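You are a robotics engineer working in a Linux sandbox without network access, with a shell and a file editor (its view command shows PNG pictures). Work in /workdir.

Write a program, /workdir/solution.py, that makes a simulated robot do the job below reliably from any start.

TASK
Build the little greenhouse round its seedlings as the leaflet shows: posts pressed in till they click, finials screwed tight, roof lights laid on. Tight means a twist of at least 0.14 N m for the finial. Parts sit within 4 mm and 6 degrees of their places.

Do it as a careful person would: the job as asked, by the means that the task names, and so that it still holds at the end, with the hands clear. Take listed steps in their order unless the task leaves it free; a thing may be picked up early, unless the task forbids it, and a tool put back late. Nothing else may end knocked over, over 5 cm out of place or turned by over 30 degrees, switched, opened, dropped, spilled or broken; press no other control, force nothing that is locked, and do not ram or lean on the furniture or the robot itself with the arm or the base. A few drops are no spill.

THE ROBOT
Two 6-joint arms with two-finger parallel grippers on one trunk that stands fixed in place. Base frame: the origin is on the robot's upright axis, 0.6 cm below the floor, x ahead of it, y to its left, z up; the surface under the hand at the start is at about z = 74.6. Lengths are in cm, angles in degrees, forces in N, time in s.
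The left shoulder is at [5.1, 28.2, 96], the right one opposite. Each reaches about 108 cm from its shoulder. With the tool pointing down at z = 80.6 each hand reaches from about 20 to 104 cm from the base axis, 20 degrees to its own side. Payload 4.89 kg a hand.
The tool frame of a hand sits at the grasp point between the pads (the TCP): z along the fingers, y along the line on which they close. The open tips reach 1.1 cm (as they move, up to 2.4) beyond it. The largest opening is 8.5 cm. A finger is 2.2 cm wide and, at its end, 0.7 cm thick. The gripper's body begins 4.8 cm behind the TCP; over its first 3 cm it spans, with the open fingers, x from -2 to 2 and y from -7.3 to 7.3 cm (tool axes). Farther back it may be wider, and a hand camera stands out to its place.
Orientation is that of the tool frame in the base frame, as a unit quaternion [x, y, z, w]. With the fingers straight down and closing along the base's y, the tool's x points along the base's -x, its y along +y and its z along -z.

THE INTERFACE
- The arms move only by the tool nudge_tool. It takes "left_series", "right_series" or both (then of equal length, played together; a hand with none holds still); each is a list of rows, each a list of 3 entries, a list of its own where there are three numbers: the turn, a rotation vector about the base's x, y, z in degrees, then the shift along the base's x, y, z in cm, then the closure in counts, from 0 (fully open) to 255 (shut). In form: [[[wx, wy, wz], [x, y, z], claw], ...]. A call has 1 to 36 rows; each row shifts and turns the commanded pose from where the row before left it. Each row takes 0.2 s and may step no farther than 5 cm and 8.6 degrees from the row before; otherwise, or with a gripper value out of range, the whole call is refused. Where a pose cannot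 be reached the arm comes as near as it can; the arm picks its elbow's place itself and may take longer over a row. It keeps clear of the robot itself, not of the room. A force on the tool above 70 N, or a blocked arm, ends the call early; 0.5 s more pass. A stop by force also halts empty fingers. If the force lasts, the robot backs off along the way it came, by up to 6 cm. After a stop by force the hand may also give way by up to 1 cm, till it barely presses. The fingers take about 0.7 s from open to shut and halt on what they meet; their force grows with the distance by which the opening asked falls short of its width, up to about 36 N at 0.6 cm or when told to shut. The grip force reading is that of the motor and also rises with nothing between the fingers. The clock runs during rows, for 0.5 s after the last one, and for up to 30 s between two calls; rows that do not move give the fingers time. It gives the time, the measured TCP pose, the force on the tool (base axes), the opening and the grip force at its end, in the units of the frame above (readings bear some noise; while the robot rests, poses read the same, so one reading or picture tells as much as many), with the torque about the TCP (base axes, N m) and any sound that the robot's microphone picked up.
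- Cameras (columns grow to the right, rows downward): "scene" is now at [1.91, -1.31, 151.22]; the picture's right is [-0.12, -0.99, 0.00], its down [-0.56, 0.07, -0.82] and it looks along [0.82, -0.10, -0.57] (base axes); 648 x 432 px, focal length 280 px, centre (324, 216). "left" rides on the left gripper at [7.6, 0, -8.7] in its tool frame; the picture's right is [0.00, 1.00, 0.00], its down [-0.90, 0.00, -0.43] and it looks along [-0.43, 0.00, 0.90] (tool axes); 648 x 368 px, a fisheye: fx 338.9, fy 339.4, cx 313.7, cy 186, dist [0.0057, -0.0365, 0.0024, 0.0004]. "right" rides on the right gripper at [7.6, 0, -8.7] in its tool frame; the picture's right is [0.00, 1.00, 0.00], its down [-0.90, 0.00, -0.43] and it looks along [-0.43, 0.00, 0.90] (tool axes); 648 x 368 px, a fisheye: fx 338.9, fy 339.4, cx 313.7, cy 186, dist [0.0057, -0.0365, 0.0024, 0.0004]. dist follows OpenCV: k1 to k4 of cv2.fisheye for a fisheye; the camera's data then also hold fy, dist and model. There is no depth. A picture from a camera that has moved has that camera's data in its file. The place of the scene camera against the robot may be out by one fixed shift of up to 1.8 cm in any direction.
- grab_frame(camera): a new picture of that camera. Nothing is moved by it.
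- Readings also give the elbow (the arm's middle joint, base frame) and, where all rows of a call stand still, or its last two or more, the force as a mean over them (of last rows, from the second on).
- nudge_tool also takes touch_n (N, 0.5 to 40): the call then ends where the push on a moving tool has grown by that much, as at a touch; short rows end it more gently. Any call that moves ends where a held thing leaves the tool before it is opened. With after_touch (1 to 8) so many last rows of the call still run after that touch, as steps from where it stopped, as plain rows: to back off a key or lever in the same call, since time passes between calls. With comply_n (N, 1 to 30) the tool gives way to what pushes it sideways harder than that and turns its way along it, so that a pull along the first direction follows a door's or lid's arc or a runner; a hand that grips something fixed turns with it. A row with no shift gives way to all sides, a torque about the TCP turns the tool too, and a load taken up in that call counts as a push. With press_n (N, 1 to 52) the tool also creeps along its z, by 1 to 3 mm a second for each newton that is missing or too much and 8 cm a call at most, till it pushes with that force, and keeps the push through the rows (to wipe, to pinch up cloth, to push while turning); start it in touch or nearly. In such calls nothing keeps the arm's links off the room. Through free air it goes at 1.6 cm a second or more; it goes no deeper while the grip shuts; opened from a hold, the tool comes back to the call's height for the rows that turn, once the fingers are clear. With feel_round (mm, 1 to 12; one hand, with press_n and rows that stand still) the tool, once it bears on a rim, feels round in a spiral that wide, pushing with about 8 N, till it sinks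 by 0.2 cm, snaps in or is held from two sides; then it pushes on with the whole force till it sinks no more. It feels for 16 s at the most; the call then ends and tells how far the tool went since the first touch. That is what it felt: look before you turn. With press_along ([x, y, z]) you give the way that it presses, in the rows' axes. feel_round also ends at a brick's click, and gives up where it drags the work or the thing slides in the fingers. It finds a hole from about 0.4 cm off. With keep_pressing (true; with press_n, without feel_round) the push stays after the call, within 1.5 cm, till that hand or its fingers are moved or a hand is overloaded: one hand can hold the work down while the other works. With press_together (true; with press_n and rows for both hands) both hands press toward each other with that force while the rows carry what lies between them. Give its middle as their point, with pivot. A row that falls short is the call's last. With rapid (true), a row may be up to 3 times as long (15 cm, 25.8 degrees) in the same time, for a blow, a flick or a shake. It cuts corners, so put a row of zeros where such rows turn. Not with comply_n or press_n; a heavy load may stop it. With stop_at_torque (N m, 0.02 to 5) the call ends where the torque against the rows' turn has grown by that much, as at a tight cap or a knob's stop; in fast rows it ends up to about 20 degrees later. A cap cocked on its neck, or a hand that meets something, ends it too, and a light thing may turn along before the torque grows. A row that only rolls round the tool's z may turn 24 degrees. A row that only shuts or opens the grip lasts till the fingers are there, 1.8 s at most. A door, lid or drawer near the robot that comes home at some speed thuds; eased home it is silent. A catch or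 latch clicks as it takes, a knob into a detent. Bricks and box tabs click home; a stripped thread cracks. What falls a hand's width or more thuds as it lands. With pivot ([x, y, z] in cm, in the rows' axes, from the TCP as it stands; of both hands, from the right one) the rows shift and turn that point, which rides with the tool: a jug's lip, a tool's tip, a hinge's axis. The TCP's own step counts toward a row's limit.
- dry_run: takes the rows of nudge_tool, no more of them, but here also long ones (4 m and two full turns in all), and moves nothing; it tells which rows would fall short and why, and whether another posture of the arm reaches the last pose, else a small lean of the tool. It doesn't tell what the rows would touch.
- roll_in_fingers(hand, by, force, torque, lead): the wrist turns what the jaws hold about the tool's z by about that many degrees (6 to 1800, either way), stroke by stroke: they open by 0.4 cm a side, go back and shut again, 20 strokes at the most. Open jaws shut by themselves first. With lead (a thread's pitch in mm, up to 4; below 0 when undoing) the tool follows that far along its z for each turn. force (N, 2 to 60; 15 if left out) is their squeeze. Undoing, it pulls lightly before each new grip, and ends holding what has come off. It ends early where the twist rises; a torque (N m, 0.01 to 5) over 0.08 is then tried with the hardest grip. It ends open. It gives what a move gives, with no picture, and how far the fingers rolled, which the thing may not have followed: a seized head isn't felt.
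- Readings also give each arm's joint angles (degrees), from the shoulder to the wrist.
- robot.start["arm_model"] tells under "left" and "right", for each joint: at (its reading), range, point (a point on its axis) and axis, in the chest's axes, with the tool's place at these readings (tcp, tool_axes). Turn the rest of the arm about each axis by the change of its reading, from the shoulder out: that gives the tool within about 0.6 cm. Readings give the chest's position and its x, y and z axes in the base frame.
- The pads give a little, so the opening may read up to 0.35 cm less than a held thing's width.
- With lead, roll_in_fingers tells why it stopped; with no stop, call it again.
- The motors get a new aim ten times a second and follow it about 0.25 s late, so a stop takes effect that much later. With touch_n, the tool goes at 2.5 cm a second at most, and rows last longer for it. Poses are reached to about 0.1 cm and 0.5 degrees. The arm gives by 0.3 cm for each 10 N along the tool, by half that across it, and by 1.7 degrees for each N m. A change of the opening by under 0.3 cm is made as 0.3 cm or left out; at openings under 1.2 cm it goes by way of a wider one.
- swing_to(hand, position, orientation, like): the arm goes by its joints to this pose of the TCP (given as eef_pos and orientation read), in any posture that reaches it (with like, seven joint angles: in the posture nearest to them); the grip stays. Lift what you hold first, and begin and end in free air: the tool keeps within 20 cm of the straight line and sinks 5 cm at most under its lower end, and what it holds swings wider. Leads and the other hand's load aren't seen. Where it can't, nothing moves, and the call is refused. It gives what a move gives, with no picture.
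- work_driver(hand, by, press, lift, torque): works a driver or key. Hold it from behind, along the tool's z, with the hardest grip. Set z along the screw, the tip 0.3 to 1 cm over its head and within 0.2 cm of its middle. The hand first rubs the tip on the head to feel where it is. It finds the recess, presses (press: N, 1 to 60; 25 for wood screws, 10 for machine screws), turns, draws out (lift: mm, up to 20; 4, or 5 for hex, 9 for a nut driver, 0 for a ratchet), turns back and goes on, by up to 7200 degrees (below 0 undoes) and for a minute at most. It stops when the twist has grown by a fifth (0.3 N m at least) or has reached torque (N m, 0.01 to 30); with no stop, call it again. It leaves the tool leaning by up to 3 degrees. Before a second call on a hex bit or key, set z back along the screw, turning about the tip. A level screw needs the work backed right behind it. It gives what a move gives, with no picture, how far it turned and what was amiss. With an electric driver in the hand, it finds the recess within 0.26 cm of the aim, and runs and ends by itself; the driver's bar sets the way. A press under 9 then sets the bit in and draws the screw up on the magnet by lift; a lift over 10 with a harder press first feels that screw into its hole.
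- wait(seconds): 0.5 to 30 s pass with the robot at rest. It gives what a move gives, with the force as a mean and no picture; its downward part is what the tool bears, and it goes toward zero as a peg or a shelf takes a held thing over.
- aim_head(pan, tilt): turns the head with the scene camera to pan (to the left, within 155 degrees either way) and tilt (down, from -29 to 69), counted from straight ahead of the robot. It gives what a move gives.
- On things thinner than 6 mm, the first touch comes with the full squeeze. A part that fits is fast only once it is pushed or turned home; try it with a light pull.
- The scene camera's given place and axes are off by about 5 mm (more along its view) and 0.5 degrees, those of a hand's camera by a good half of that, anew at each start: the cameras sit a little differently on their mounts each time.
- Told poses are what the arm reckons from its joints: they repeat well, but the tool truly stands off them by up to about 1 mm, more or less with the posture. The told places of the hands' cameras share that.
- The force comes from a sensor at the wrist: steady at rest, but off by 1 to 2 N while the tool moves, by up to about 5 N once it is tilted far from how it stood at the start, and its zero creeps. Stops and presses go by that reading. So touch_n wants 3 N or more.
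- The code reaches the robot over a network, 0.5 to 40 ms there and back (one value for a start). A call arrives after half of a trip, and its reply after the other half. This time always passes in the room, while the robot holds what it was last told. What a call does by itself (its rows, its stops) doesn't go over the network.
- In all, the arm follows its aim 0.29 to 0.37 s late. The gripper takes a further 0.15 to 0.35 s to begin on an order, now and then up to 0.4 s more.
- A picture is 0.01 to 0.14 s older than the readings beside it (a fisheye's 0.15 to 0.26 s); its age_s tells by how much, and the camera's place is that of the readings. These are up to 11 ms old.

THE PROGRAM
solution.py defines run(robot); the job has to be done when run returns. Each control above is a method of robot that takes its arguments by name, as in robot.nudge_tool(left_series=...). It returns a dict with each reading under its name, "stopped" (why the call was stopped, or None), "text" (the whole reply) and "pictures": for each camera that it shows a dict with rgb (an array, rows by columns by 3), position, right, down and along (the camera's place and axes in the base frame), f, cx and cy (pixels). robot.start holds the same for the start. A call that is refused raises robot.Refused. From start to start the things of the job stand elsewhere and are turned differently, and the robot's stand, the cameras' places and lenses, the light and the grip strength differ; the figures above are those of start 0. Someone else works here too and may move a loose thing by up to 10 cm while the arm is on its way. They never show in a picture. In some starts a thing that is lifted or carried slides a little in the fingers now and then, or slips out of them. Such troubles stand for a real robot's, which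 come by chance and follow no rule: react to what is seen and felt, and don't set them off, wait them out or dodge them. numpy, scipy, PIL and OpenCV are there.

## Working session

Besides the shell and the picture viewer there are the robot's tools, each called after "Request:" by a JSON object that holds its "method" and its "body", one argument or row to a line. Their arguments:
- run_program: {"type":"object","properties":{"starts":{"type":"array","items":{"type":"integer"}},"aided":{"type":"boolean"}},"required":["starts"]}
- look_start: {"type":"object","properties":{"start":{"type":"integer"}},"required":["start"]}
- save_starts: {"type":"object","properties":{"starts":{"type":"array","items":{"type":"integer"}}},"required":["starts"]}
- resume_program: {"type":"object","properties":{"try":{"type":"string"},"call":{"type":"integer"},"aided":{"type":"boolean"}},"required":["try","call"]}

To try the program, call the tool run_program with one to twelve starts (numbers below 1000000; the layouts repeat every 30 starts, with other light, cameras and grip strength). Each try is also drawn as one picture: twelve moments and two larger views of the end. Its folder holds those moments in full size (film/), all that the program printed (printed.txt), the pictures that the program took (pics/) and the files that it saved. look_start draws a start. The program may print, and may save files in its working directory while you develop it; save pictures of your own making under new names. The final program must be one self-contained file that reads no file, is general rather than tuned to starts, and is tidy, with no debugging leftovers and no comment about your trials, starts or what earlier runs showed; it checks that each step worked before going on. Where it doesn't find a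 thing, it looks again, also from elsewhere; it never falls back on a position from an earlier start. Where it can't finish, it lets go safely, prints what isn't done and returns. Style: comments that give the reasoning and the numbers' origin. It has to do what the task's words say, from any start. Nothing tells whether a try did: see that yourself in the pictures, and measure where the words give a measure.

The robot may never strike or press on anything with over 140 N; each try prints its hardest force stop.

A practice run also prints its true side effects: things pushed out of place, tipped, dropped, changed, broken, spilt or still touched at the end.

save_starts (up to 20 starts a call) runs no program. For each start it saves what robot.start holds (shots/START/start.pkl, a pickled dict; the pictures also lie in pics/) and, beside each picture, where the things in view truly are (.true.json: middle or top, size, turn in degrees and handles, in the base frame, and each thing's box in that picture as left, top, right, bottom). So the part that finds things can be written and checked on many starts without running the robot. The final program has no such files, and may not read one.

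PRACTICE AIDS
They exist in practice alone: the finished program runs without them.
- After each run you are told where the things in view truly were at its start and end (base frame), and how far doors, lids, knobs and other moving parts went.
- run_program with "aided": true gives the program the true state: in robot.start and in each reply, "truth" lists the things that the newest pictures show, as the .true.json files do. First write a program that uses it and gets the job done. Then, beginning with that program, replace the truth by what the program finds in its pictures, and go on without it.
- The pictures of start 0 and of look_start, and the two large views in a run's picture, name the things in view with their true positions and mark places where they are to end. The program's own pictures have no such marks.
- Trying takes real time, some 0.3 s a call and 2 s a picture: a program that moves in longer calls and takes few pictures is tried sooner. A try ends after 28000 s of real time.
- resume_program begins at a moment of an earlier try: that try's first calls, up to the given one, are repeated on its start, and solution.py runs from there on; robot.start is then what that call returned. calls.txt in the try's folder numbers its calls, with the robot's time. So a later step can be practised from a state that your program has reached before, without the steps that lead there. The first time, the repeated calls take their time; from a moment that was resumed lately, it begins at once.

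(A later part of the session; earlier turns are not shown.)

View /workdir/view/m.png

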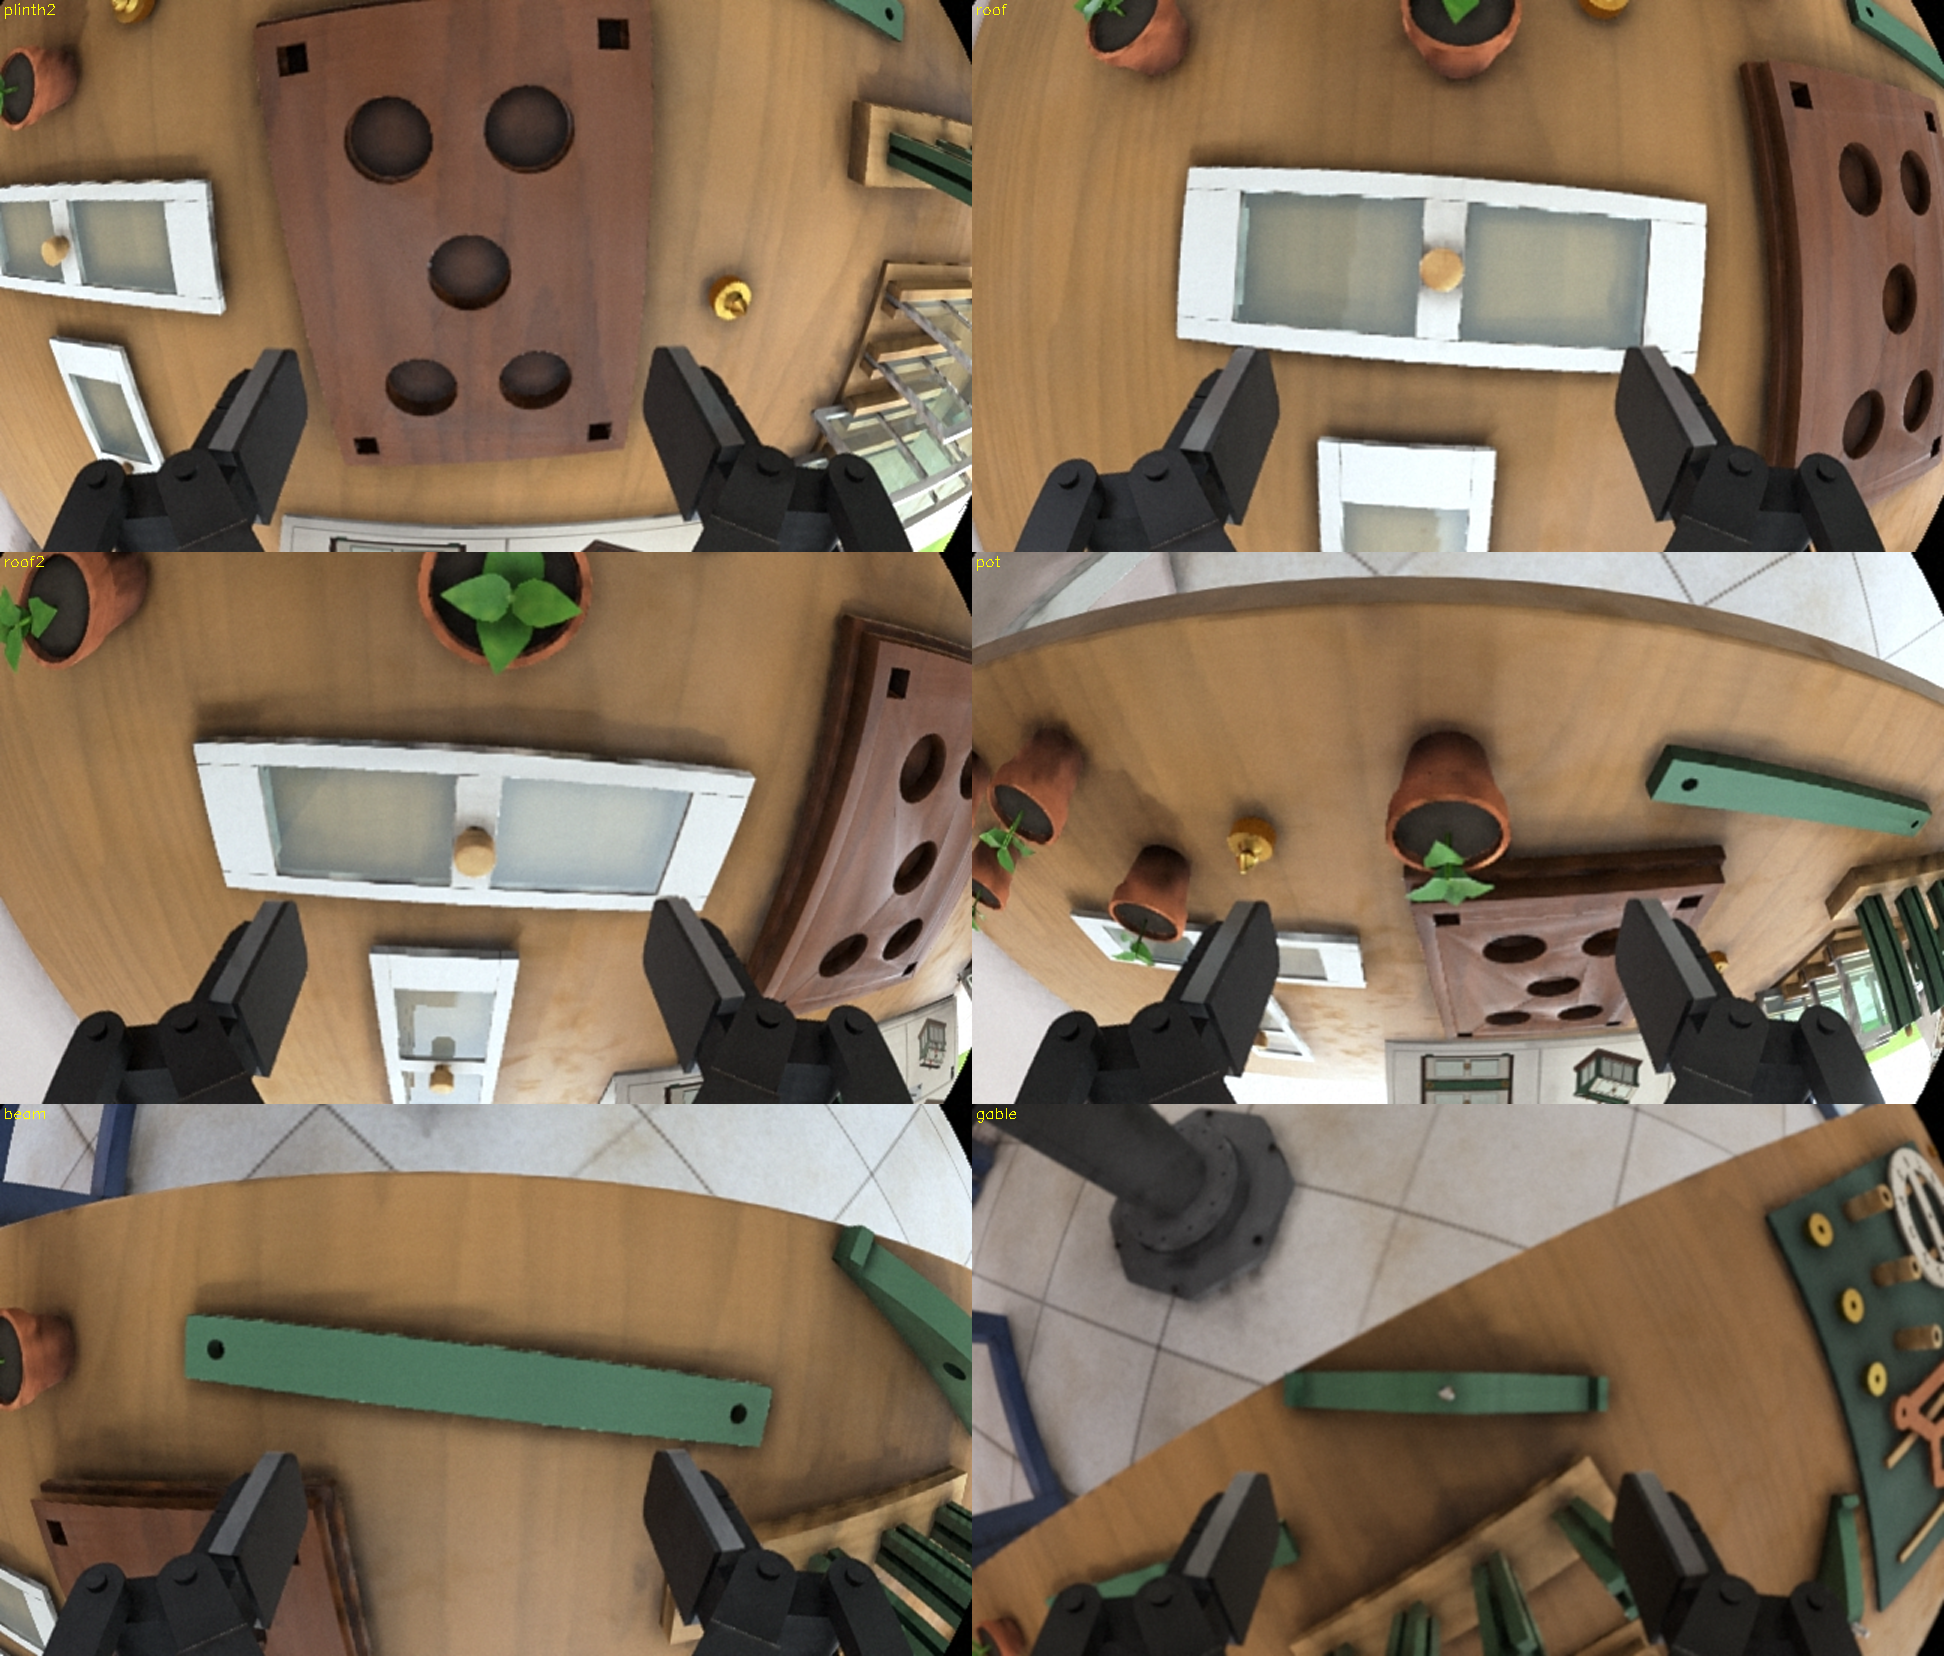

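View /workdir/view/m2.png

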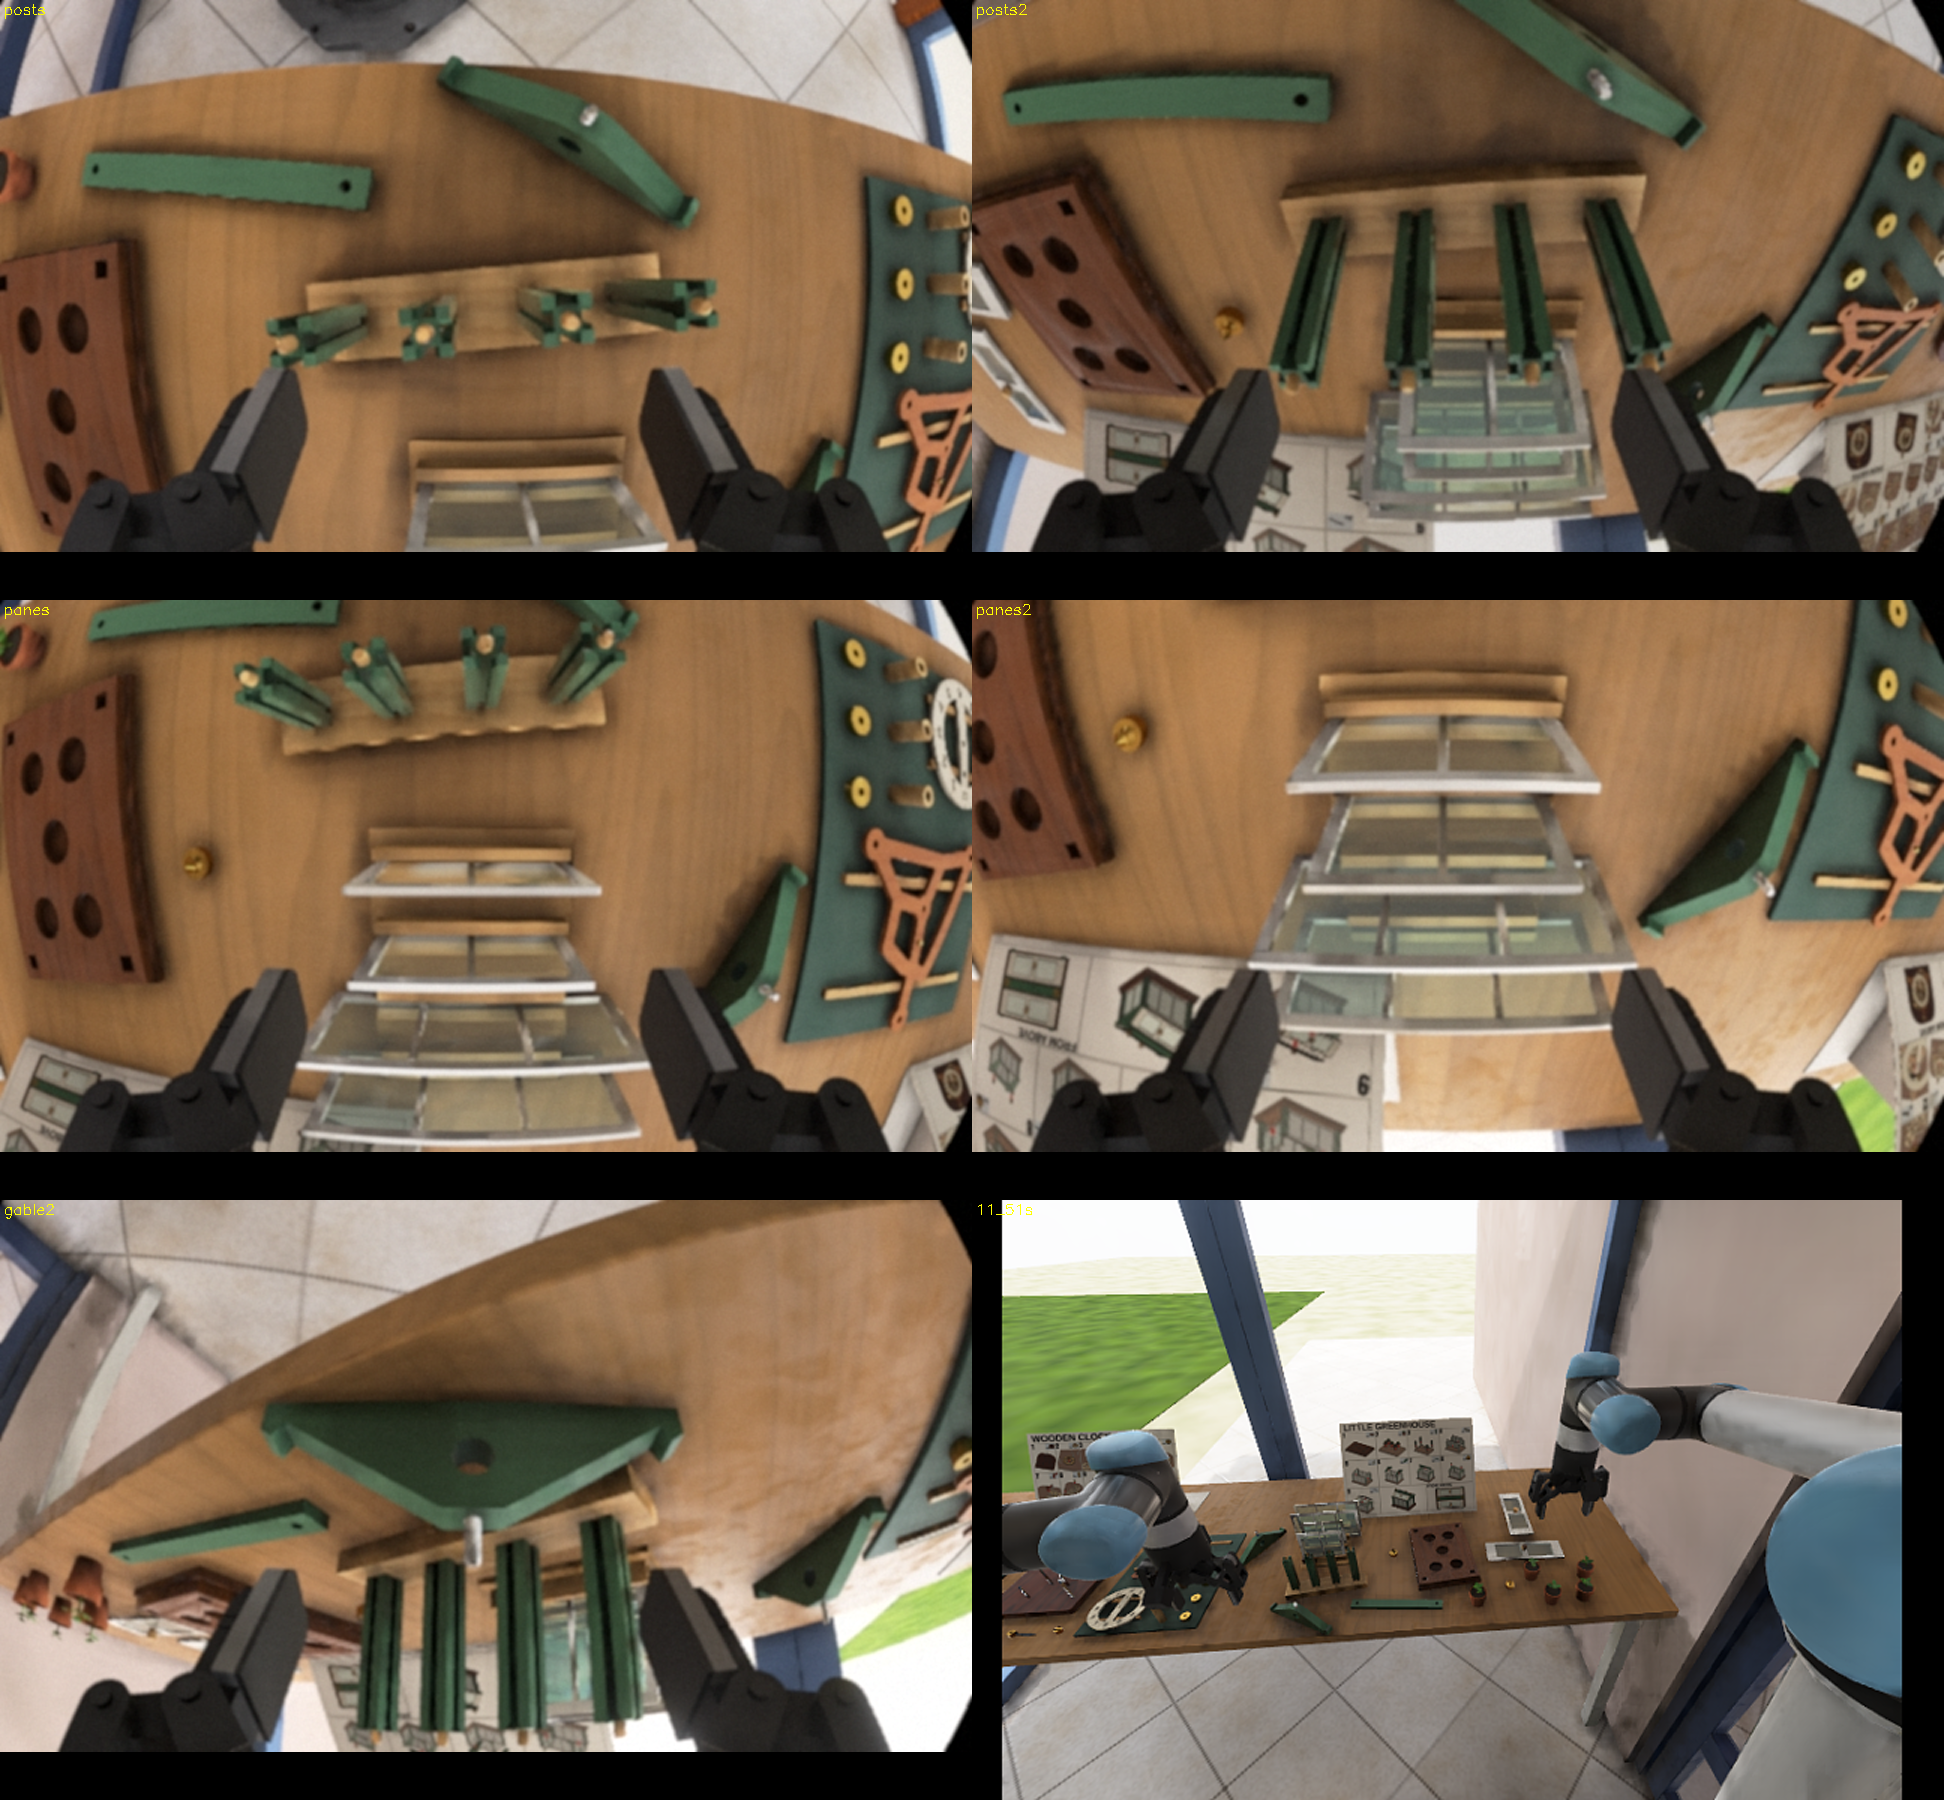

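```bash
cd /workdir; python3 -c "
from PIL import Image
import pickle,cv2
import numpy as np
ims=[]
for s in range(20):
    P=pickle.load(open(f'shots/{s}/start.pkl','rb'))['pictures']
    ims.append(cv2.resize(P['right']['rgb'],None,fx=.6,fy=.6,interpolation=cv2.INTER_AREA))
    if s<8: print(s,[(P[c]['f'],P[c].get('fy'),P[c]['cx'],P[c]['cy'],P[c].get('dist')) for c in ('right','scene')])
Image.fromarray(np.vstack([np.hstack(ims[i*4:i*4+4]) for i in range(5)])).save('view/m.png')
from scipy.spatial.transform import Rotation as Rot
for s in range(20):
    d=pickle.load(open(f'shots/{s}/start.pkl','rb'))
    o=[]
    for h in ('left','right'):
        R=Rot.from_quat(d[h+'_orientation']);p=np.array(d[h+'_eef_pos']);c=d['pictures'][h]
        o+=[p.round(0),R.inv().apply(np.array(c['position'])-p).round(2),R.inv().apply(c['along']).round(3)]
    print(s,*o,d['arm_model']['left']['point'][0],d['chest position'])
"
```

```text
0 [(338.9, 339.4, 313.7, 186.0, array([ 0.0057, -0.0365,  0.0024,  0.0004])), (280.0, None, 324.0, 216.0, None)]
1 [(338.9, 339.4, 313.7, 186.0, array([ 0.0057, -0.0365,  0.0024,  0.0004])), (263.6, None, 324.0, 216.0, None)]
2 [(338.9, 339.4, 313.7, 186.0, array([ 0.0057, -0.0365,  0.0024,  0.0004])), (263.3, None, 324.0, 216.0, None)]
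3 [(338.9, 339.4, 313.7, 186.0, array([ 0.0057, -0.0365,  0.0024,  0.0004])), (268.0, None, 324.0, 216.0, None)]
4 [(338.9, 339.4, 313.7, 186.0, array([ 0.0057, -0.0365,  0.0024,  0.0004])), (256.4, None, 324.0, 216.0, None)]
5 [(338.9, 339.4, 313.7, 186.0, array([ 0.0057, -0.0365,  0.0024,  0.0004])), (271.8, None, 324.0, 216.0, None)]
6 [(338.9, 339.4, 313.7, 186.0, array([ 0.0057, -0.0365,  0.0024,  0.0004])), (301.7, None, 324.0, 216.0, None)]
7 [(338.9, 339.4, 313.7, 186.0, array([ 0.0057, -0.0365,  0.0024,  0.0004])), (289.7, None, 324.0, 216.0, None)]
0 [ 50.  26. 108.] [ 7.68  0.07 -8.57] [-0.429 -0.     0.903] [ 70. -19.  99.] [ 7.7  -0.04 -8.64] [-0.43  -0.001  0.903] [6.0, 42.0, 0.0] [-0.02, -0.0, 96.0]
1 [ 65.  46. 101.] [ 7.65  0.05 -8.57] [-0.431 -0.001  0.902] [ 55. -12. 104.] [ 7.67 -0.07 -8.64] [-0.43  -0.001  0.903] [6.0, 42.0, 0.0] [0.0, -0.01, 95.98]
2 [ 54.  26. 104.] [ 7.69  0.04 -8.57] [-0.429  0.001  0.904] [ 50. -25. 102.] [ 7.66 -0.05 -8.63] [-0.429 -0.     0.904] [6.0, 42.0, 0.0] [0.01, 0.0, 96.01]
3 [ 58.  19. 108.] [ 7.67  0.06 -8.56] [-0.43   0.001  0.903] [ 52. -22. 109.] [ 7.69 -0.08 -8.65] [-0.428  0.     0.904] [6.0, 42.0, 0.0] [-0.01, -0.0, 95.99]
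4 [ 54.  35. 103.] [ 7.67  0.07 -8.54] [-0.428 -0.001  0.904] [ 62. -15. 106.] [ 7.69 -0.07 -8.65] [-0.429  0.     0.903] [6.0, 42.0, 0.0] [-0.0, 0.01, 96.0]
5 [70. 28. 99.] [ 7.7   0.06 -8.57] [-0.431  0.001  0.903] [ 68. -28. 100.] [ 7.7  -0.07 -8.63] [-0.431  0.001  0.902] [6.0, 42.0, 0.0] [-0.01, -0.0, 95.99]
6 [ 67.  26. 106.] [ 7.71  0.07 -8.57] [-0.432 -0.     0.902] [ 53. -18. 108.] [ 7.68 -0.04 -8.67] [-0.431 -0.002  0.902] [6.0, 42.0, 0.0] [-0.01, 0.0, 95.99]
7 [ 52.  28. 101.] [ 7.67  0.09 -8.56] [-0.43   0.     0.903] [ 63. -25. 102.] [ 7.7  -0.04 -8.61] [-0.43   0.     0.903] [6.0, 42.0, 0.0] [0.01, 0.0, 96.0]
8 [ 54.  32. 108.] [ 7.68  0.08 -8.59] [-0.428 -0.002  0.904] [ 61. -23. 102.] [ 7.65 -0.06 -8.64] [-0.43  -0.001  0.903] [6.0, 42.0, 0.0] [0.0, 0.01, 96.0]
9 [ 53.  38. 102.] [ 7.64  0.08 -8.57] [-0.431 -0.002  0.902] [ 59. -20. 100.] [ 7.67 -0.07 -8.65] [-0.431 -0.001  0.902] [6.0, 42.0, 0.0] [0.0, -0.0, 96.01]
10 [ 63.  28. 101.] [ 7.69  0.06 -8.6 ] [-0.431 -0.001  0.902] [ 56. -29. 101.] [ 7.7  -0.09 -8.64] [-0.431 -0.     0.902] [6.0, 42.0, 0.0] [0.0, -0.0, 95.99]
11 [ 58.  41. 106.] [ 7.67  0.06 -8.57] [-0.431 -0.002  0.902] [ 53. -18. 106.] [ 7.72 -0.07 -8.65] [-0.431 -0.001  0.902] [6.0, 42.0, 0.0] [-0.02, 0.02, 96.0]
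12 [ 60.  40. 104.] [ 7.68  0.04 -8.58] [-0.429 -0.001  0.903] [ 63. -21.  99.] [ 7.69 -0.08 -8.65] [-0.429 -0.001  0.903] [6.0, 42.0, 0.0] [0.0, -0.01, 96.0]
13 [ 53.  18. 107.] [ 7.66  0.05 -8.59] [-0.431 -0.001  0.902] [ 70. -32.  99.] [ 7.69 -0.05 -8.64] [-0.431  0.001  0.902] [6.0, 42.0, 0.0] [-0.02, 0.0, 95.99]
14 [ 60.  48. 103.] [ 7.64  0.09 -8.59] [-0.429  0.     0.903] [ 54. -13. 104.] [ 7.68 -0.09 -8.64] [-0.429  0.001  0.903] [6.0, 42.0, 0.0] [-0.0, 0.02, 96.0]
15 [ 64.  26. 108.] [ 7.7   0.06 -8.59] [-0.43   0.     0.903] [ 54. -15. 103.] [ 7.68 -0.1  -8.65] [-0.43   0.001  0.903] [6.0, 42.0, 0.0] [-0.02, -0.01, 96.01]
16 [ 66.  44. 100.] [ 7.67  0.08 -8.57] [-0.43  -0.001  0.903] [ 54. -13. 107.] [ 7.7  -0.07 -8.64] [-0.43  -0.     0.903] [6.0, 42.0, 0.0] [-0.0, -0.0, 96.01]
17 [ 68.  25. 102.] [ 7.68  0.08 -8.57] [-0.431  0.     0.902] [ 57. -35. 109.] [ 7.7  -0.08 -8.64] [-0.431 -0.     0.902] [6.0, 42.0, 0.0] [-0.02, -0.01, 95.99]
18 [ 51.  22. 107.] [ 7.69  0.04 -8.59] [-0.432  0.     0.902] [ 57. -20. 101.] [ 7.68 -0.04 -8.64] [-0.431 -0.001  0.902] [6.0, 42.0, 0.0] [-0.0, 0.01, 95.99]
19 [ 54.  34. 100.] [ 7.67  0.06 -8.54] [-0.43   0.001  0.903] [ 55. -11. 104.] [ 7.7  -0.07 -8.62] [-0.43   0.001  0.903] [6.0, 42.0, 0.0] [0.0, -0.01, 96.01]
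```

View /workdir/view/m.png

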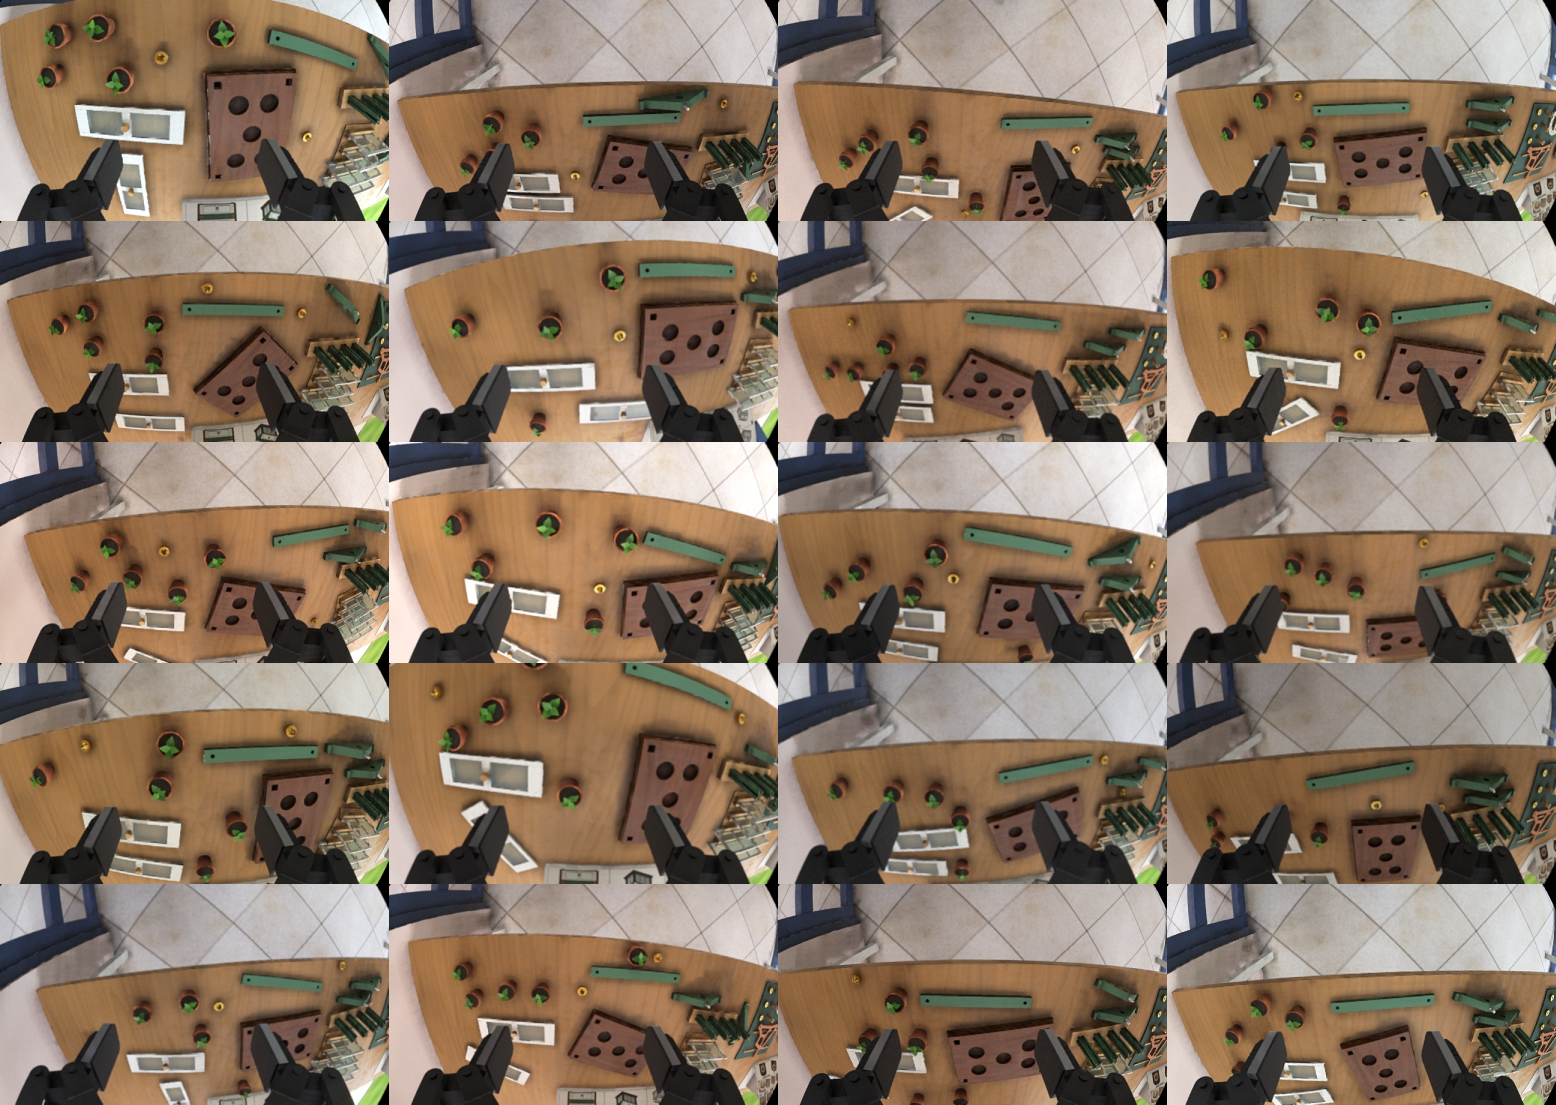

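```bash
cd /workdir; cat > dev/kin0.py <<'E'
import numpy as np, math
from scipy.spatial.transform import Rotation as Rot
SIDE={'left':1,'right':-1}
def ik(hand,p,R):
    """returns (stretch, q1, shoulder, elbow, wrist1, wrist2, roll)"""
    s=SIDE[hand]; z=R[:,2]
    W=np.asarray(p)-24.2*z-np.array([6,42*s,96.])
    d=math.hypot(W[0],W[1])
    phi=math.atan2(W[1],W[0])+s*math.asin(min(1,13.4/d))
    e=np.array([math.cos(phi),math.sin(phi),0]); n=np.array([-e[1],e[0],0])
    a=np.cross(z,n); a/=np.linalg.norm(a)
    V=W-10*a
    r,h=V@e,V[2]; L=math.hypot(r,h)
    c=(L*L-42.5**2-39.2**2)/(2*42.5*39.2)
    el=math.acos(max(-1,min(1,c)))
    sh=math.atan2(r,h)-math.atan2(39.2*math.sin(el),42.5+39.2*math.cos(el))
    w1=sh+el+math.atan2(a[2],a@e)
    w2=math.acos(-s*(z@n)*-1) 
    roll=math.atan2(np.cross(-a,R[:,0])@z,-a@R[:,0])
    return L,-s*math.degrees(phi),math.degrees(sh),math.degrees(el),math.degrees(w1),math.degrees(w2),math.degrees(roll)
if __name__=='__main__':
    import pickle,glob,json
    for f in sorted(glob.glob('runs/003_start0/*.pkl'))[:12]:
        d=pickle.load(open(f,'rb'))['last']
        for h in SIDE:
            print(h,np.round(ik(h,d[h+'_eef_pos'],Rot.from_quat(d[h+'_orientation']).as_matrix()),1),d[h+'_joint angles'])
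    def tool(yaw,tilt,lean):
        return (Rot.from_euler('ZYX',[yaw,tilt,lean],degrees=True)*Rot.from_quat([0,1,0,0])).as_matrix()
    for s in range(20):
        T=[t for c in ('scene','left','right') for t in json.load(open(f'shots/{s}/pics/000_{c}.true.json'))['things']]
        P=sorted({tuple(t['centre'])+(t['yaw'],) for t in T if t['name']=='long pane'})
        pl=[t for t in T if 'plinth' in t['name']][0]
        o=[]
        for x,y,z,yaw in P:
          for h in SIDE:
            best=min((ik(h,[x,y,z+5.5],tool(yaw,t,0))[0],t) for t in range(-40,41,5))
            o.append('%s %.0f/%.0f@%d'%(h[0],ik(h,[x,y,z+5.5],tool(yaw,0,0))[0],*best))
        c=pl['centre']
        print(s,' | '.join(o),' plinth',[round(ik(h,[c[0],c[1],c[2]+15],tool(0,0,0))[0]) for h in SIDE],pl['yaw'])
E
python3 dev/kin0.py | awk '!s[$0]++'
```

```text
left [ 53.3 -13.6  -2.4  98.7  96.3  90.   13.6] [-13.6, -2.5, 0.0, 98.7, 96.3, 90.0, -13.5]
right [73.3 25.3 55.4 52.6 93.8 96.3 24.4] [25.3, 55.3, 0.0, 52.7, 93.8, 83.6, 24.4]
left [66.4  6.  37.8 71.3 85.2 79.8 21.7] [6.0, 37.8, 0.0, 71.2, 85.1, 100.2, -21.7]
right [ 54.8  -1.7   7.4  95.8 103.1  90.3  -1.8] [-1.7, 7.4, 0.0, 95.7, 103.1, 89.7, -1.7]
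left [ 31.6 -12.2  20.7 134.7 182.4 112.3  36.4] [-12.2, 20.7, 0.0, 134.7, 182.5, 67.7, -36.4]
right [ 54.8  -1.8   7.4  95.8 103.2  90.3  -1.9] [-1.8, 7.4, 0.0, 95.8, 103.1, 89.7, -1.8]
left [ 53.3 -13.6  -2.5  98.7  96.3  90.   13.6] [-13.6, -2.5, 0.0, 98.7, 96.2, 90.0, -13.5]
right [ 71.3  22.8  53.7  58.5 159.4  72.7  15.4] [22.8, 53.7, 0.0, 58.5, 159.3, 107.4, 15.4]
right [ 81.7  23.8  80.3   2.4 129.8  72.3  16. ] [23.8, 79.7, 0.0, 3.6, 130.5, 107.7, 16.0]
right [ 81.7  23.5  80.1   2.9 130.2  72.7  15.8] [23.6, 80.6, 0.0, 1.9, 129.7, 107.5, 15.9]
left [ 53.3 -13.5  -2.5  98.7  96.3  90.   13.5] [-13.5, -2.4, 0.0, 98.7, 96.2, 90.0, -13.5]
right [ 81.6  12.7  77.7   5.9 132.5  80.6   8.4] [12.6, 77.7, 0.0, 5.9, 132.6, 99.4, 8.4]
right [ 81.6  13.3  79.    4.1 131.8  80.1   8.8] [13.4, 78.8, 0.0, 4.5, 132.2, 99.9, 8.9]
right [ 81.6  13.8  79.1   4.6 132.5  79.7   9.2] [13.8, 78.9, 0.0, 5.2, 132.9, 100.3, 9.2]
left [ 53.3 -13.5  -2.4  98.7  96.3  90.   13.5] [-13.5, -2.5, 0.0, 98.7, 96.2, 90.0, -13.5]
right [ 80.5  12.7  75.1  19.5 138.5  81.1   8.9] [12.7, 75.1, 0.0, 19.4, 138.5, 99.0, 9.0]
right [ 81.7  14.2  83.    2.9 127.6  80.6  10.6] [14.2, 82.6, 0.0, 3.9, 128.3, 99.5, 10.5]
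left [ 53.3 -13.6  -2.5  98.7  96.3  90.   13.6] [-13.5, -2.4, 0.0, 98.7, 96.2, 90.0, -13.5]
right [ 81.6  14.3  81.8   5.6 129.3  80.5  10.6] [14.3, 81.8, 0.0, 5.6, 129.2, 99.5, 10.6]
0 l 79/77@-40 | r 100/91@40 | l 84/82@-40 | r 104/95@40  plinth [82, 75] -176.0
1 l 78/75@-40 | r 105/97@40 | l 82/80@-40 | r 109/101@40  plinth [75, 80] 79.0
2 l 82/82@5 | r 97/86@40 | l 87/87@5 | r 100/90@40  plinth [85, 79] -1.0
3 l 79/73@-40 | r 91/84@40 | l 83/77@-40 | r 95/88@40  plinth [83, 68] -83.0
4 l 78/77@-40 | r 100/91@40 | l 82/81@-40 | r 104/95@40  plinth [82, 82] -40.0
5 l 76/73@-40 | r 97/88@40 | l 81/78@-40 | r 101/92@40  plinth [77, 73] -85.0
6 l 78/78@-20 | r 96/86@40 | l 83/83@-20 | r 100/89@40  plinth [83, 73] 63.0
7 l 83/83@10 | r 99/88@40 | l 88/88@10 | r 102/91@40  plinth [82, 76] -100.0
8 l 79/73@-40 | r 105/99@40 | l 83/77@-40 | r 109/104@40  plinth [85, 80] 79.0
9 l 79/76@-40 | r 103/94@40 | l 83/81@-40 | r 106/98@40  plinth [77, 79] -85.0
10 l 85/82@-40 | r 91/82@40 | l 89/87@-40 | r 95/86@40  plinth [84, 71] -98.0
11 l 79/78@-20 | r 102/91@40 | l 83/83@-20 | r 105/95@40  plinth [88, 86] 93.0
12 l 79/78@-30 | r 98/88@40 | l 83/82@-30 | r 101/91@40  plinth [77, 79] -175.0
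13 l 83/79@-40 | r 94/85@40 | l 88/84@-40 | r 97/90@40  plinth [86, 73] -4.0
14 l 76/74@-40 | r 103/94@40 | l 80/79@-40 | r 107/98@40  plinth [74, 79] 110.0
15 l 78/75@-40 | r 96/88@40 | l 83/79@-40 | r 100/92@40  plinth [86, 79] -177.0
16 l 74/74@-30 | r 105/95@40 | l 79/78@-30 | r 108/99@40  plinth [72, 84] -82.0
17 l 87/83@-40 | r 90/81@40 | l 91/87@-40 | r 93/85@40  plinth [95, 74] -114.0
18 l 80/79@-40 | r 98/88@40 | l 85/84@-40 | r 101/92@40  plinth [83, 73] -82.0
19 l 78/78@-15 | r 104/93@40 | l 83/83@-15 | r 107/97@40  plinth [83, 80] 18.0
```

```bash
cd /workdir; cat > dev/base1.py <<'E'
import numpy as np, cv2, pickle, time, math
from scipy.spatial.transform import Rotation as Rot
CAM_AT=np.array([7.68,0,-8.6])
SIDE={'left':1,'right':-1}
def tool(yaw=0,tilt=0,lean=0):
    # tilt>0: fingers lean away from the camera side (forward at yaw 0)
    return (Rot.from_euler('ZYX',[yaw,-tilt,lean],degrees=True)*Rot.from_quat([0,1,0,0])).as_matrix()
def wrist(hand,p,z):
    s=SIDE[hand]
    W=np.asarray(p)-24.2*z-np.array([6,42*s,96.])
    phi=math.atan2(W[1],W[0])+s*math.asin(min(1,13.4/math.hypot(W[0],W[1])))
    e=np.array([math.cos(phi),math.sin(phi),0]); n=np.array([-e[1],e[0],0])
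    a=np.cross(z,n); a/=np.linalg.norm(a)
    V=W-10*a
    return math.hypot(V@e,V[2]),-a
def ik(hand,p,R):
    L,x0=wrist(hand,p,R[:,2])
    return L,math.degrees(math.atan2(np.cross(x0,R[:,0])@R[:,2],x0@R[:,0]))
def frame(hand,p,z,roll):
    z=z/np.linalg.norm(z); x0=wrist(hand,p,z)[1]
    x=x0*math.cos(math.radians(roll))+np.cross(z,x0)*math.sin(math.radians(roll))
    return np.column_stack([x,np.cross(z,x),z])
class Bot:
    def __init__(s,robot):
        s.r=robot; s.last=robot.start; s.claw={'left':0,'right':0}; s.n=0
        if 'left_eef_pos' not in s.last: s.last=robot.wait(seconds=.5)
    def pose(s,h):
        return np.array(s.last[h+'_eef_pos']),Rot.from_quat(s.last[h+'_orientation']).as_matrix()
    def say(s,h,tag=''):
        l=s.last
        extra=[x for x in l['text'].split('\n') if not x.startswith(('left_','right_','chest','head','time','left joints','right joints'))]
        print(tag,'t',l['time'],'p',l[h+'_eef_pos'],'F',l[h+'_force'],'T',l[h+'_wrist_torque'],'w',l[h+'_width'],'g',l[h+'_gripper_force'],extra or '')
    def rows(s,h,rows,**k):
        for i in range(0,len(rows),36):
            s.last=s.r.nudge_tool(**{h+'_series':rows[i:i+36]},**k)
            if s.last['stopped']: break
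        return s.last
    def rel(s,h,d,n=1,w=(0,0,0),**k):
        return s.rows(h,[[list(np.array(w)/n),list(np.array(d)/n),s.claw[h]]]*n,**k)
    def path(s,h,way,step=4,still=0,**k):
        p0,R0=s.pose(h); rows=[]
        for p,R in way:
            R=R0 if R is None else R; p=np.array(p,float)
            r0=ik(h,p0,R0)[1]; L,r1=ik(h,p,R)
            if L>81.3 or abs(r1)>173: print('UNREACHABLE',h,p,L,r1); raise ValueError
            ang=math.degrees(math.acos(min(1,R0[:,2]@R[:,2])))
            n=int(max(1,np.ceil(np.linalg.norm(p-p0)/step)))
            while True:
                ps=[p0+(p-p0)*i/n for i in range(n+1)]
                Rs=[frame(h,ps[i],R0[:,2]+(R[:,2]-R0[:,2])*i/n,r0+(r1-r0)*i/n) for i in range(n+1)]
                ws=[Rot.from_matrix(Rs[i+1]@Rs[i].T).as_rotvec(degrees=True) for i in range(n)]
                m=max(np.linalg.norm(w) for w in ws)
                if m<8.4 and abs(r1-r0)/n<20: break
                n+=1
            rows+=[[list(ws[i]),list(ps[i+1]-ps[i]),s.claw[h]] for i in range(n)]
            p0,R0=p,R
        rows+=[[[0,0,0],[0,0,0],s.claw[h]]]*still
        r=s.rows(h,rows,**k)
        if r['stopped']: s.say(h,'STOPPED')
        return r
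    def move(s,h,p,R=None,**k): return s.path(h,[(p,R)],**k)
    def over(s,h,p,R,z=96,**k):
        p0,R0=s.pose(h)
        return s.path(h,[([p0[0],p0[1],max(z,p0[2])],R0),([p[0],p[1],max(z,p[2])],R),(p,R)],**k)
    def grip(s,h,c):
        s.claw[h]=int(c); return s.rows(h,[[[0,0,0],[0,0,0],int(c)]])
    def look(s,h,target,dist,yaw=0,tilt=0,name=None,lean=0,off=0,z=None):
        R=tool(yaw,tilt,lean); a=math.radians(25.4+off)
        p=np.array(target)-R@np.array([-math.sin(a),0,math.cos(a)])*dist-R@CAM_AT
        try:
            if z is None: s.move(h,p,R,still=1)
            else: s.over(h,p,R,z,still=1)
        except ValueError: return
        e=s.pose(h)[0]-p
        if np.abs(e).max()>.1: print(name,'off',e.round(2))
        return s.snap(h,name)
    def snap(s,h,name=None):
        r=s.r.grab_frame(camera=h)
        pic=r['pictures'][h]
        if name:
            pickle.dump(dict(pic=pic,hand=h,truth=r.get('truth'),last={k:v for k,v in s.last.items() if k!='pictures'}),open(name+'.pkl','wb'))
        s.lastpic=r
        return pic
E
cat dev/base1.py > solution.py; cat >> solution.py <<'E'
def run(robot):
    t0=time.time()
    b=Bot(robot)
    b.move('left',[50,45,105],tool())
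    b.move('right',[70,-25,100],tool())
    P=[82.2,-7.6,77]
    for i,(d,yaw,tilt,off) in enumerate([(24,0,0,-8),(24,90,0,-8),(24,165,0,-8),(22,-90,0,-8),(30,-130,0,-8),(20,0,25,-5),(22,-40,-15,-5)]):
        b.look('right',P,d,yaw,tilt,f'Rp{i}',off=off)
    print([k for k in b.lastpic], b.lastpic['pictures']['right']['position'],b.lastpic['pictures']['right']['along'])
    print('real',time.time()-t0,b.last['time'])
    b.move('right',[92,-20,82],tool())
    for c in (30,60,90,120,150,180,200,215,230,255):
        b.grip('right',c); b.say('right',f'claw {c}')
    b.snap('right','Rshut')
    b.move('right',[72,-20.5,84],tool())
    b.move('right',[80,-18,84],tool(0))
    b.over('right',[88,-7.6+0.4-6.6,82],tool(),z=84)
    b.rel('right',[0,0,-4],16,touch_n=4); b.say('right','touch plinth shut')
    b.rel('right',[0,0,0],2); b.say('right','still')
    b.rel('right',[0,0,-.5],2); b.say('right','-.5')
    b.rel('right',[0,0,0],2); b.say('right','still')
    b.rel('right',[0,0,-.1],1); b.say('right','-.1')
    b.rel('right',[0,0,3.6],2); b.say('right','+3.6')
    # beam, finial, pot and roof light close-ups
    b.look('right',[66.1,5.2,75.6],18,0,0,'Rb0',off=-10,z=90)
    b.look('right',[66.1,5.2,75.6],17,60,15,'Rb1',off=-10,z=86)
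    b.look('right',[66.3,-23.3,76],14,0,25,'Rf0',off=-5,z=86)
    b.look('right',[66.3,-23.3,76],15,-100,0,'Rf1',off=-15,z=86)
    b.look('right',[64.5,-14.6,78],15,10,35,'Rpot0',off=-5,z=86)
    b.look('right',[64.5,-14.6,78],16,-90,0,'Rpot1',off=-15,z=86)
    b.look('right',[80.8,-30.9,75],17,0,0,'Rr0',off=-10,z=86)
    b.look('right',[80.8,-30.9,75],18,90,25,'Rr1',off=-5,z=86)
    b.look('right',[98.3,-32.9,75],18,0,35,'Rr2',off=-5,z=86)
    # grip the plinth between two seats and lift it a little
    c,s=math.cos(math.radians(4)),math.sin(math.radians(4))
    G=np.array([82.2-5.8*c,-7.6-5.8*s,0])
    b.over('right',G+[0,0,84],tool(4),z=88)
    b.grip('right',105); b.say('right','preshape')
    b.snap('right','Rg0')
    b.rel('right',[0,0,-5.5],16,touch_n=4); b.say('right','into seats')
    b.grip('right',255); b.say('right','gripped')
    b.snap('right','Rg1')
    b.rel('right',[0,1,0],4); b.say('right','drag')
    b.rel('right',[6,0,0],8); b.say('right','drag')
    b.rel('right',[0,0,1],4); b.rel('right',[0,0,0],2); b.say('right','lift')
    b.snap('right','Rg2'); print(b.lastpic['truth'][0])
    b.rel('right',[0,0,-1],4)
    b.grip('right',105)
    b.rel('right',[0,0,10],4)
    b.grip('right',0)
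    b.move('right',[55,-35,100],tool())
    print('real',time.time()-t0,b.last['time'])
    # left: posts, gables, panes
    Q=[74.4,22.3,86.4]
    for i,(d,yaw,tilt,off) in enumerate([(17,5,0,-10),(17,95,0,-10),(17,-170,0,-10),(17,-85,0,-10),(15,-30,20,-5),(24,40,10,-5)]):
        b.look('left',Q,d,yaw,tilt,f'Lq{i}',off=off,z=94)
    for i,(d,yaw,tilt,off) in enumerate([(19,-30,0,-10),(18,-30,30,-5),(26,-120,0,-10),(26,140,0,-10)]):
        b.look('left',[64.6,28,78],d,yaw,tilt,f'Lg{i}',off=off,z=94)
    for i,(d,yaw,tilt,off) in enumerate([(18,0,0,-5),(18,-60,15,-5),(18,50,15,-5)]):
        b.look('left',[90,25,85],d,yaw,tilt,f'Lw{i}',off=off,z=94)
    # take the near short pane, and pull on it: does the rack follow?
    b.grip('left',150)
    b.over('left',[84.4,25,85.3],tool(-90),z=94)
    b.grip('left',255); b.say('left','pane gripped')
    b.snap('left','Lw3')
    for i in range(4):
        b.rel('left',[-.3,0,0],2); b.rel('left',[0,0,0],2); b.say('left','pull')
    b.snap('left','Lw4'); print([t['centre'] for t in b.lastpic['truth'] if 'pane' in t['name']])
    b.rel('left',[1.2,0,0],4)
    b.grip('left',150); b.rel('left',[0,0,8],3)
    print('real',time.time()-t0,b.last['time'])
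E
```

```text
(no output)
```

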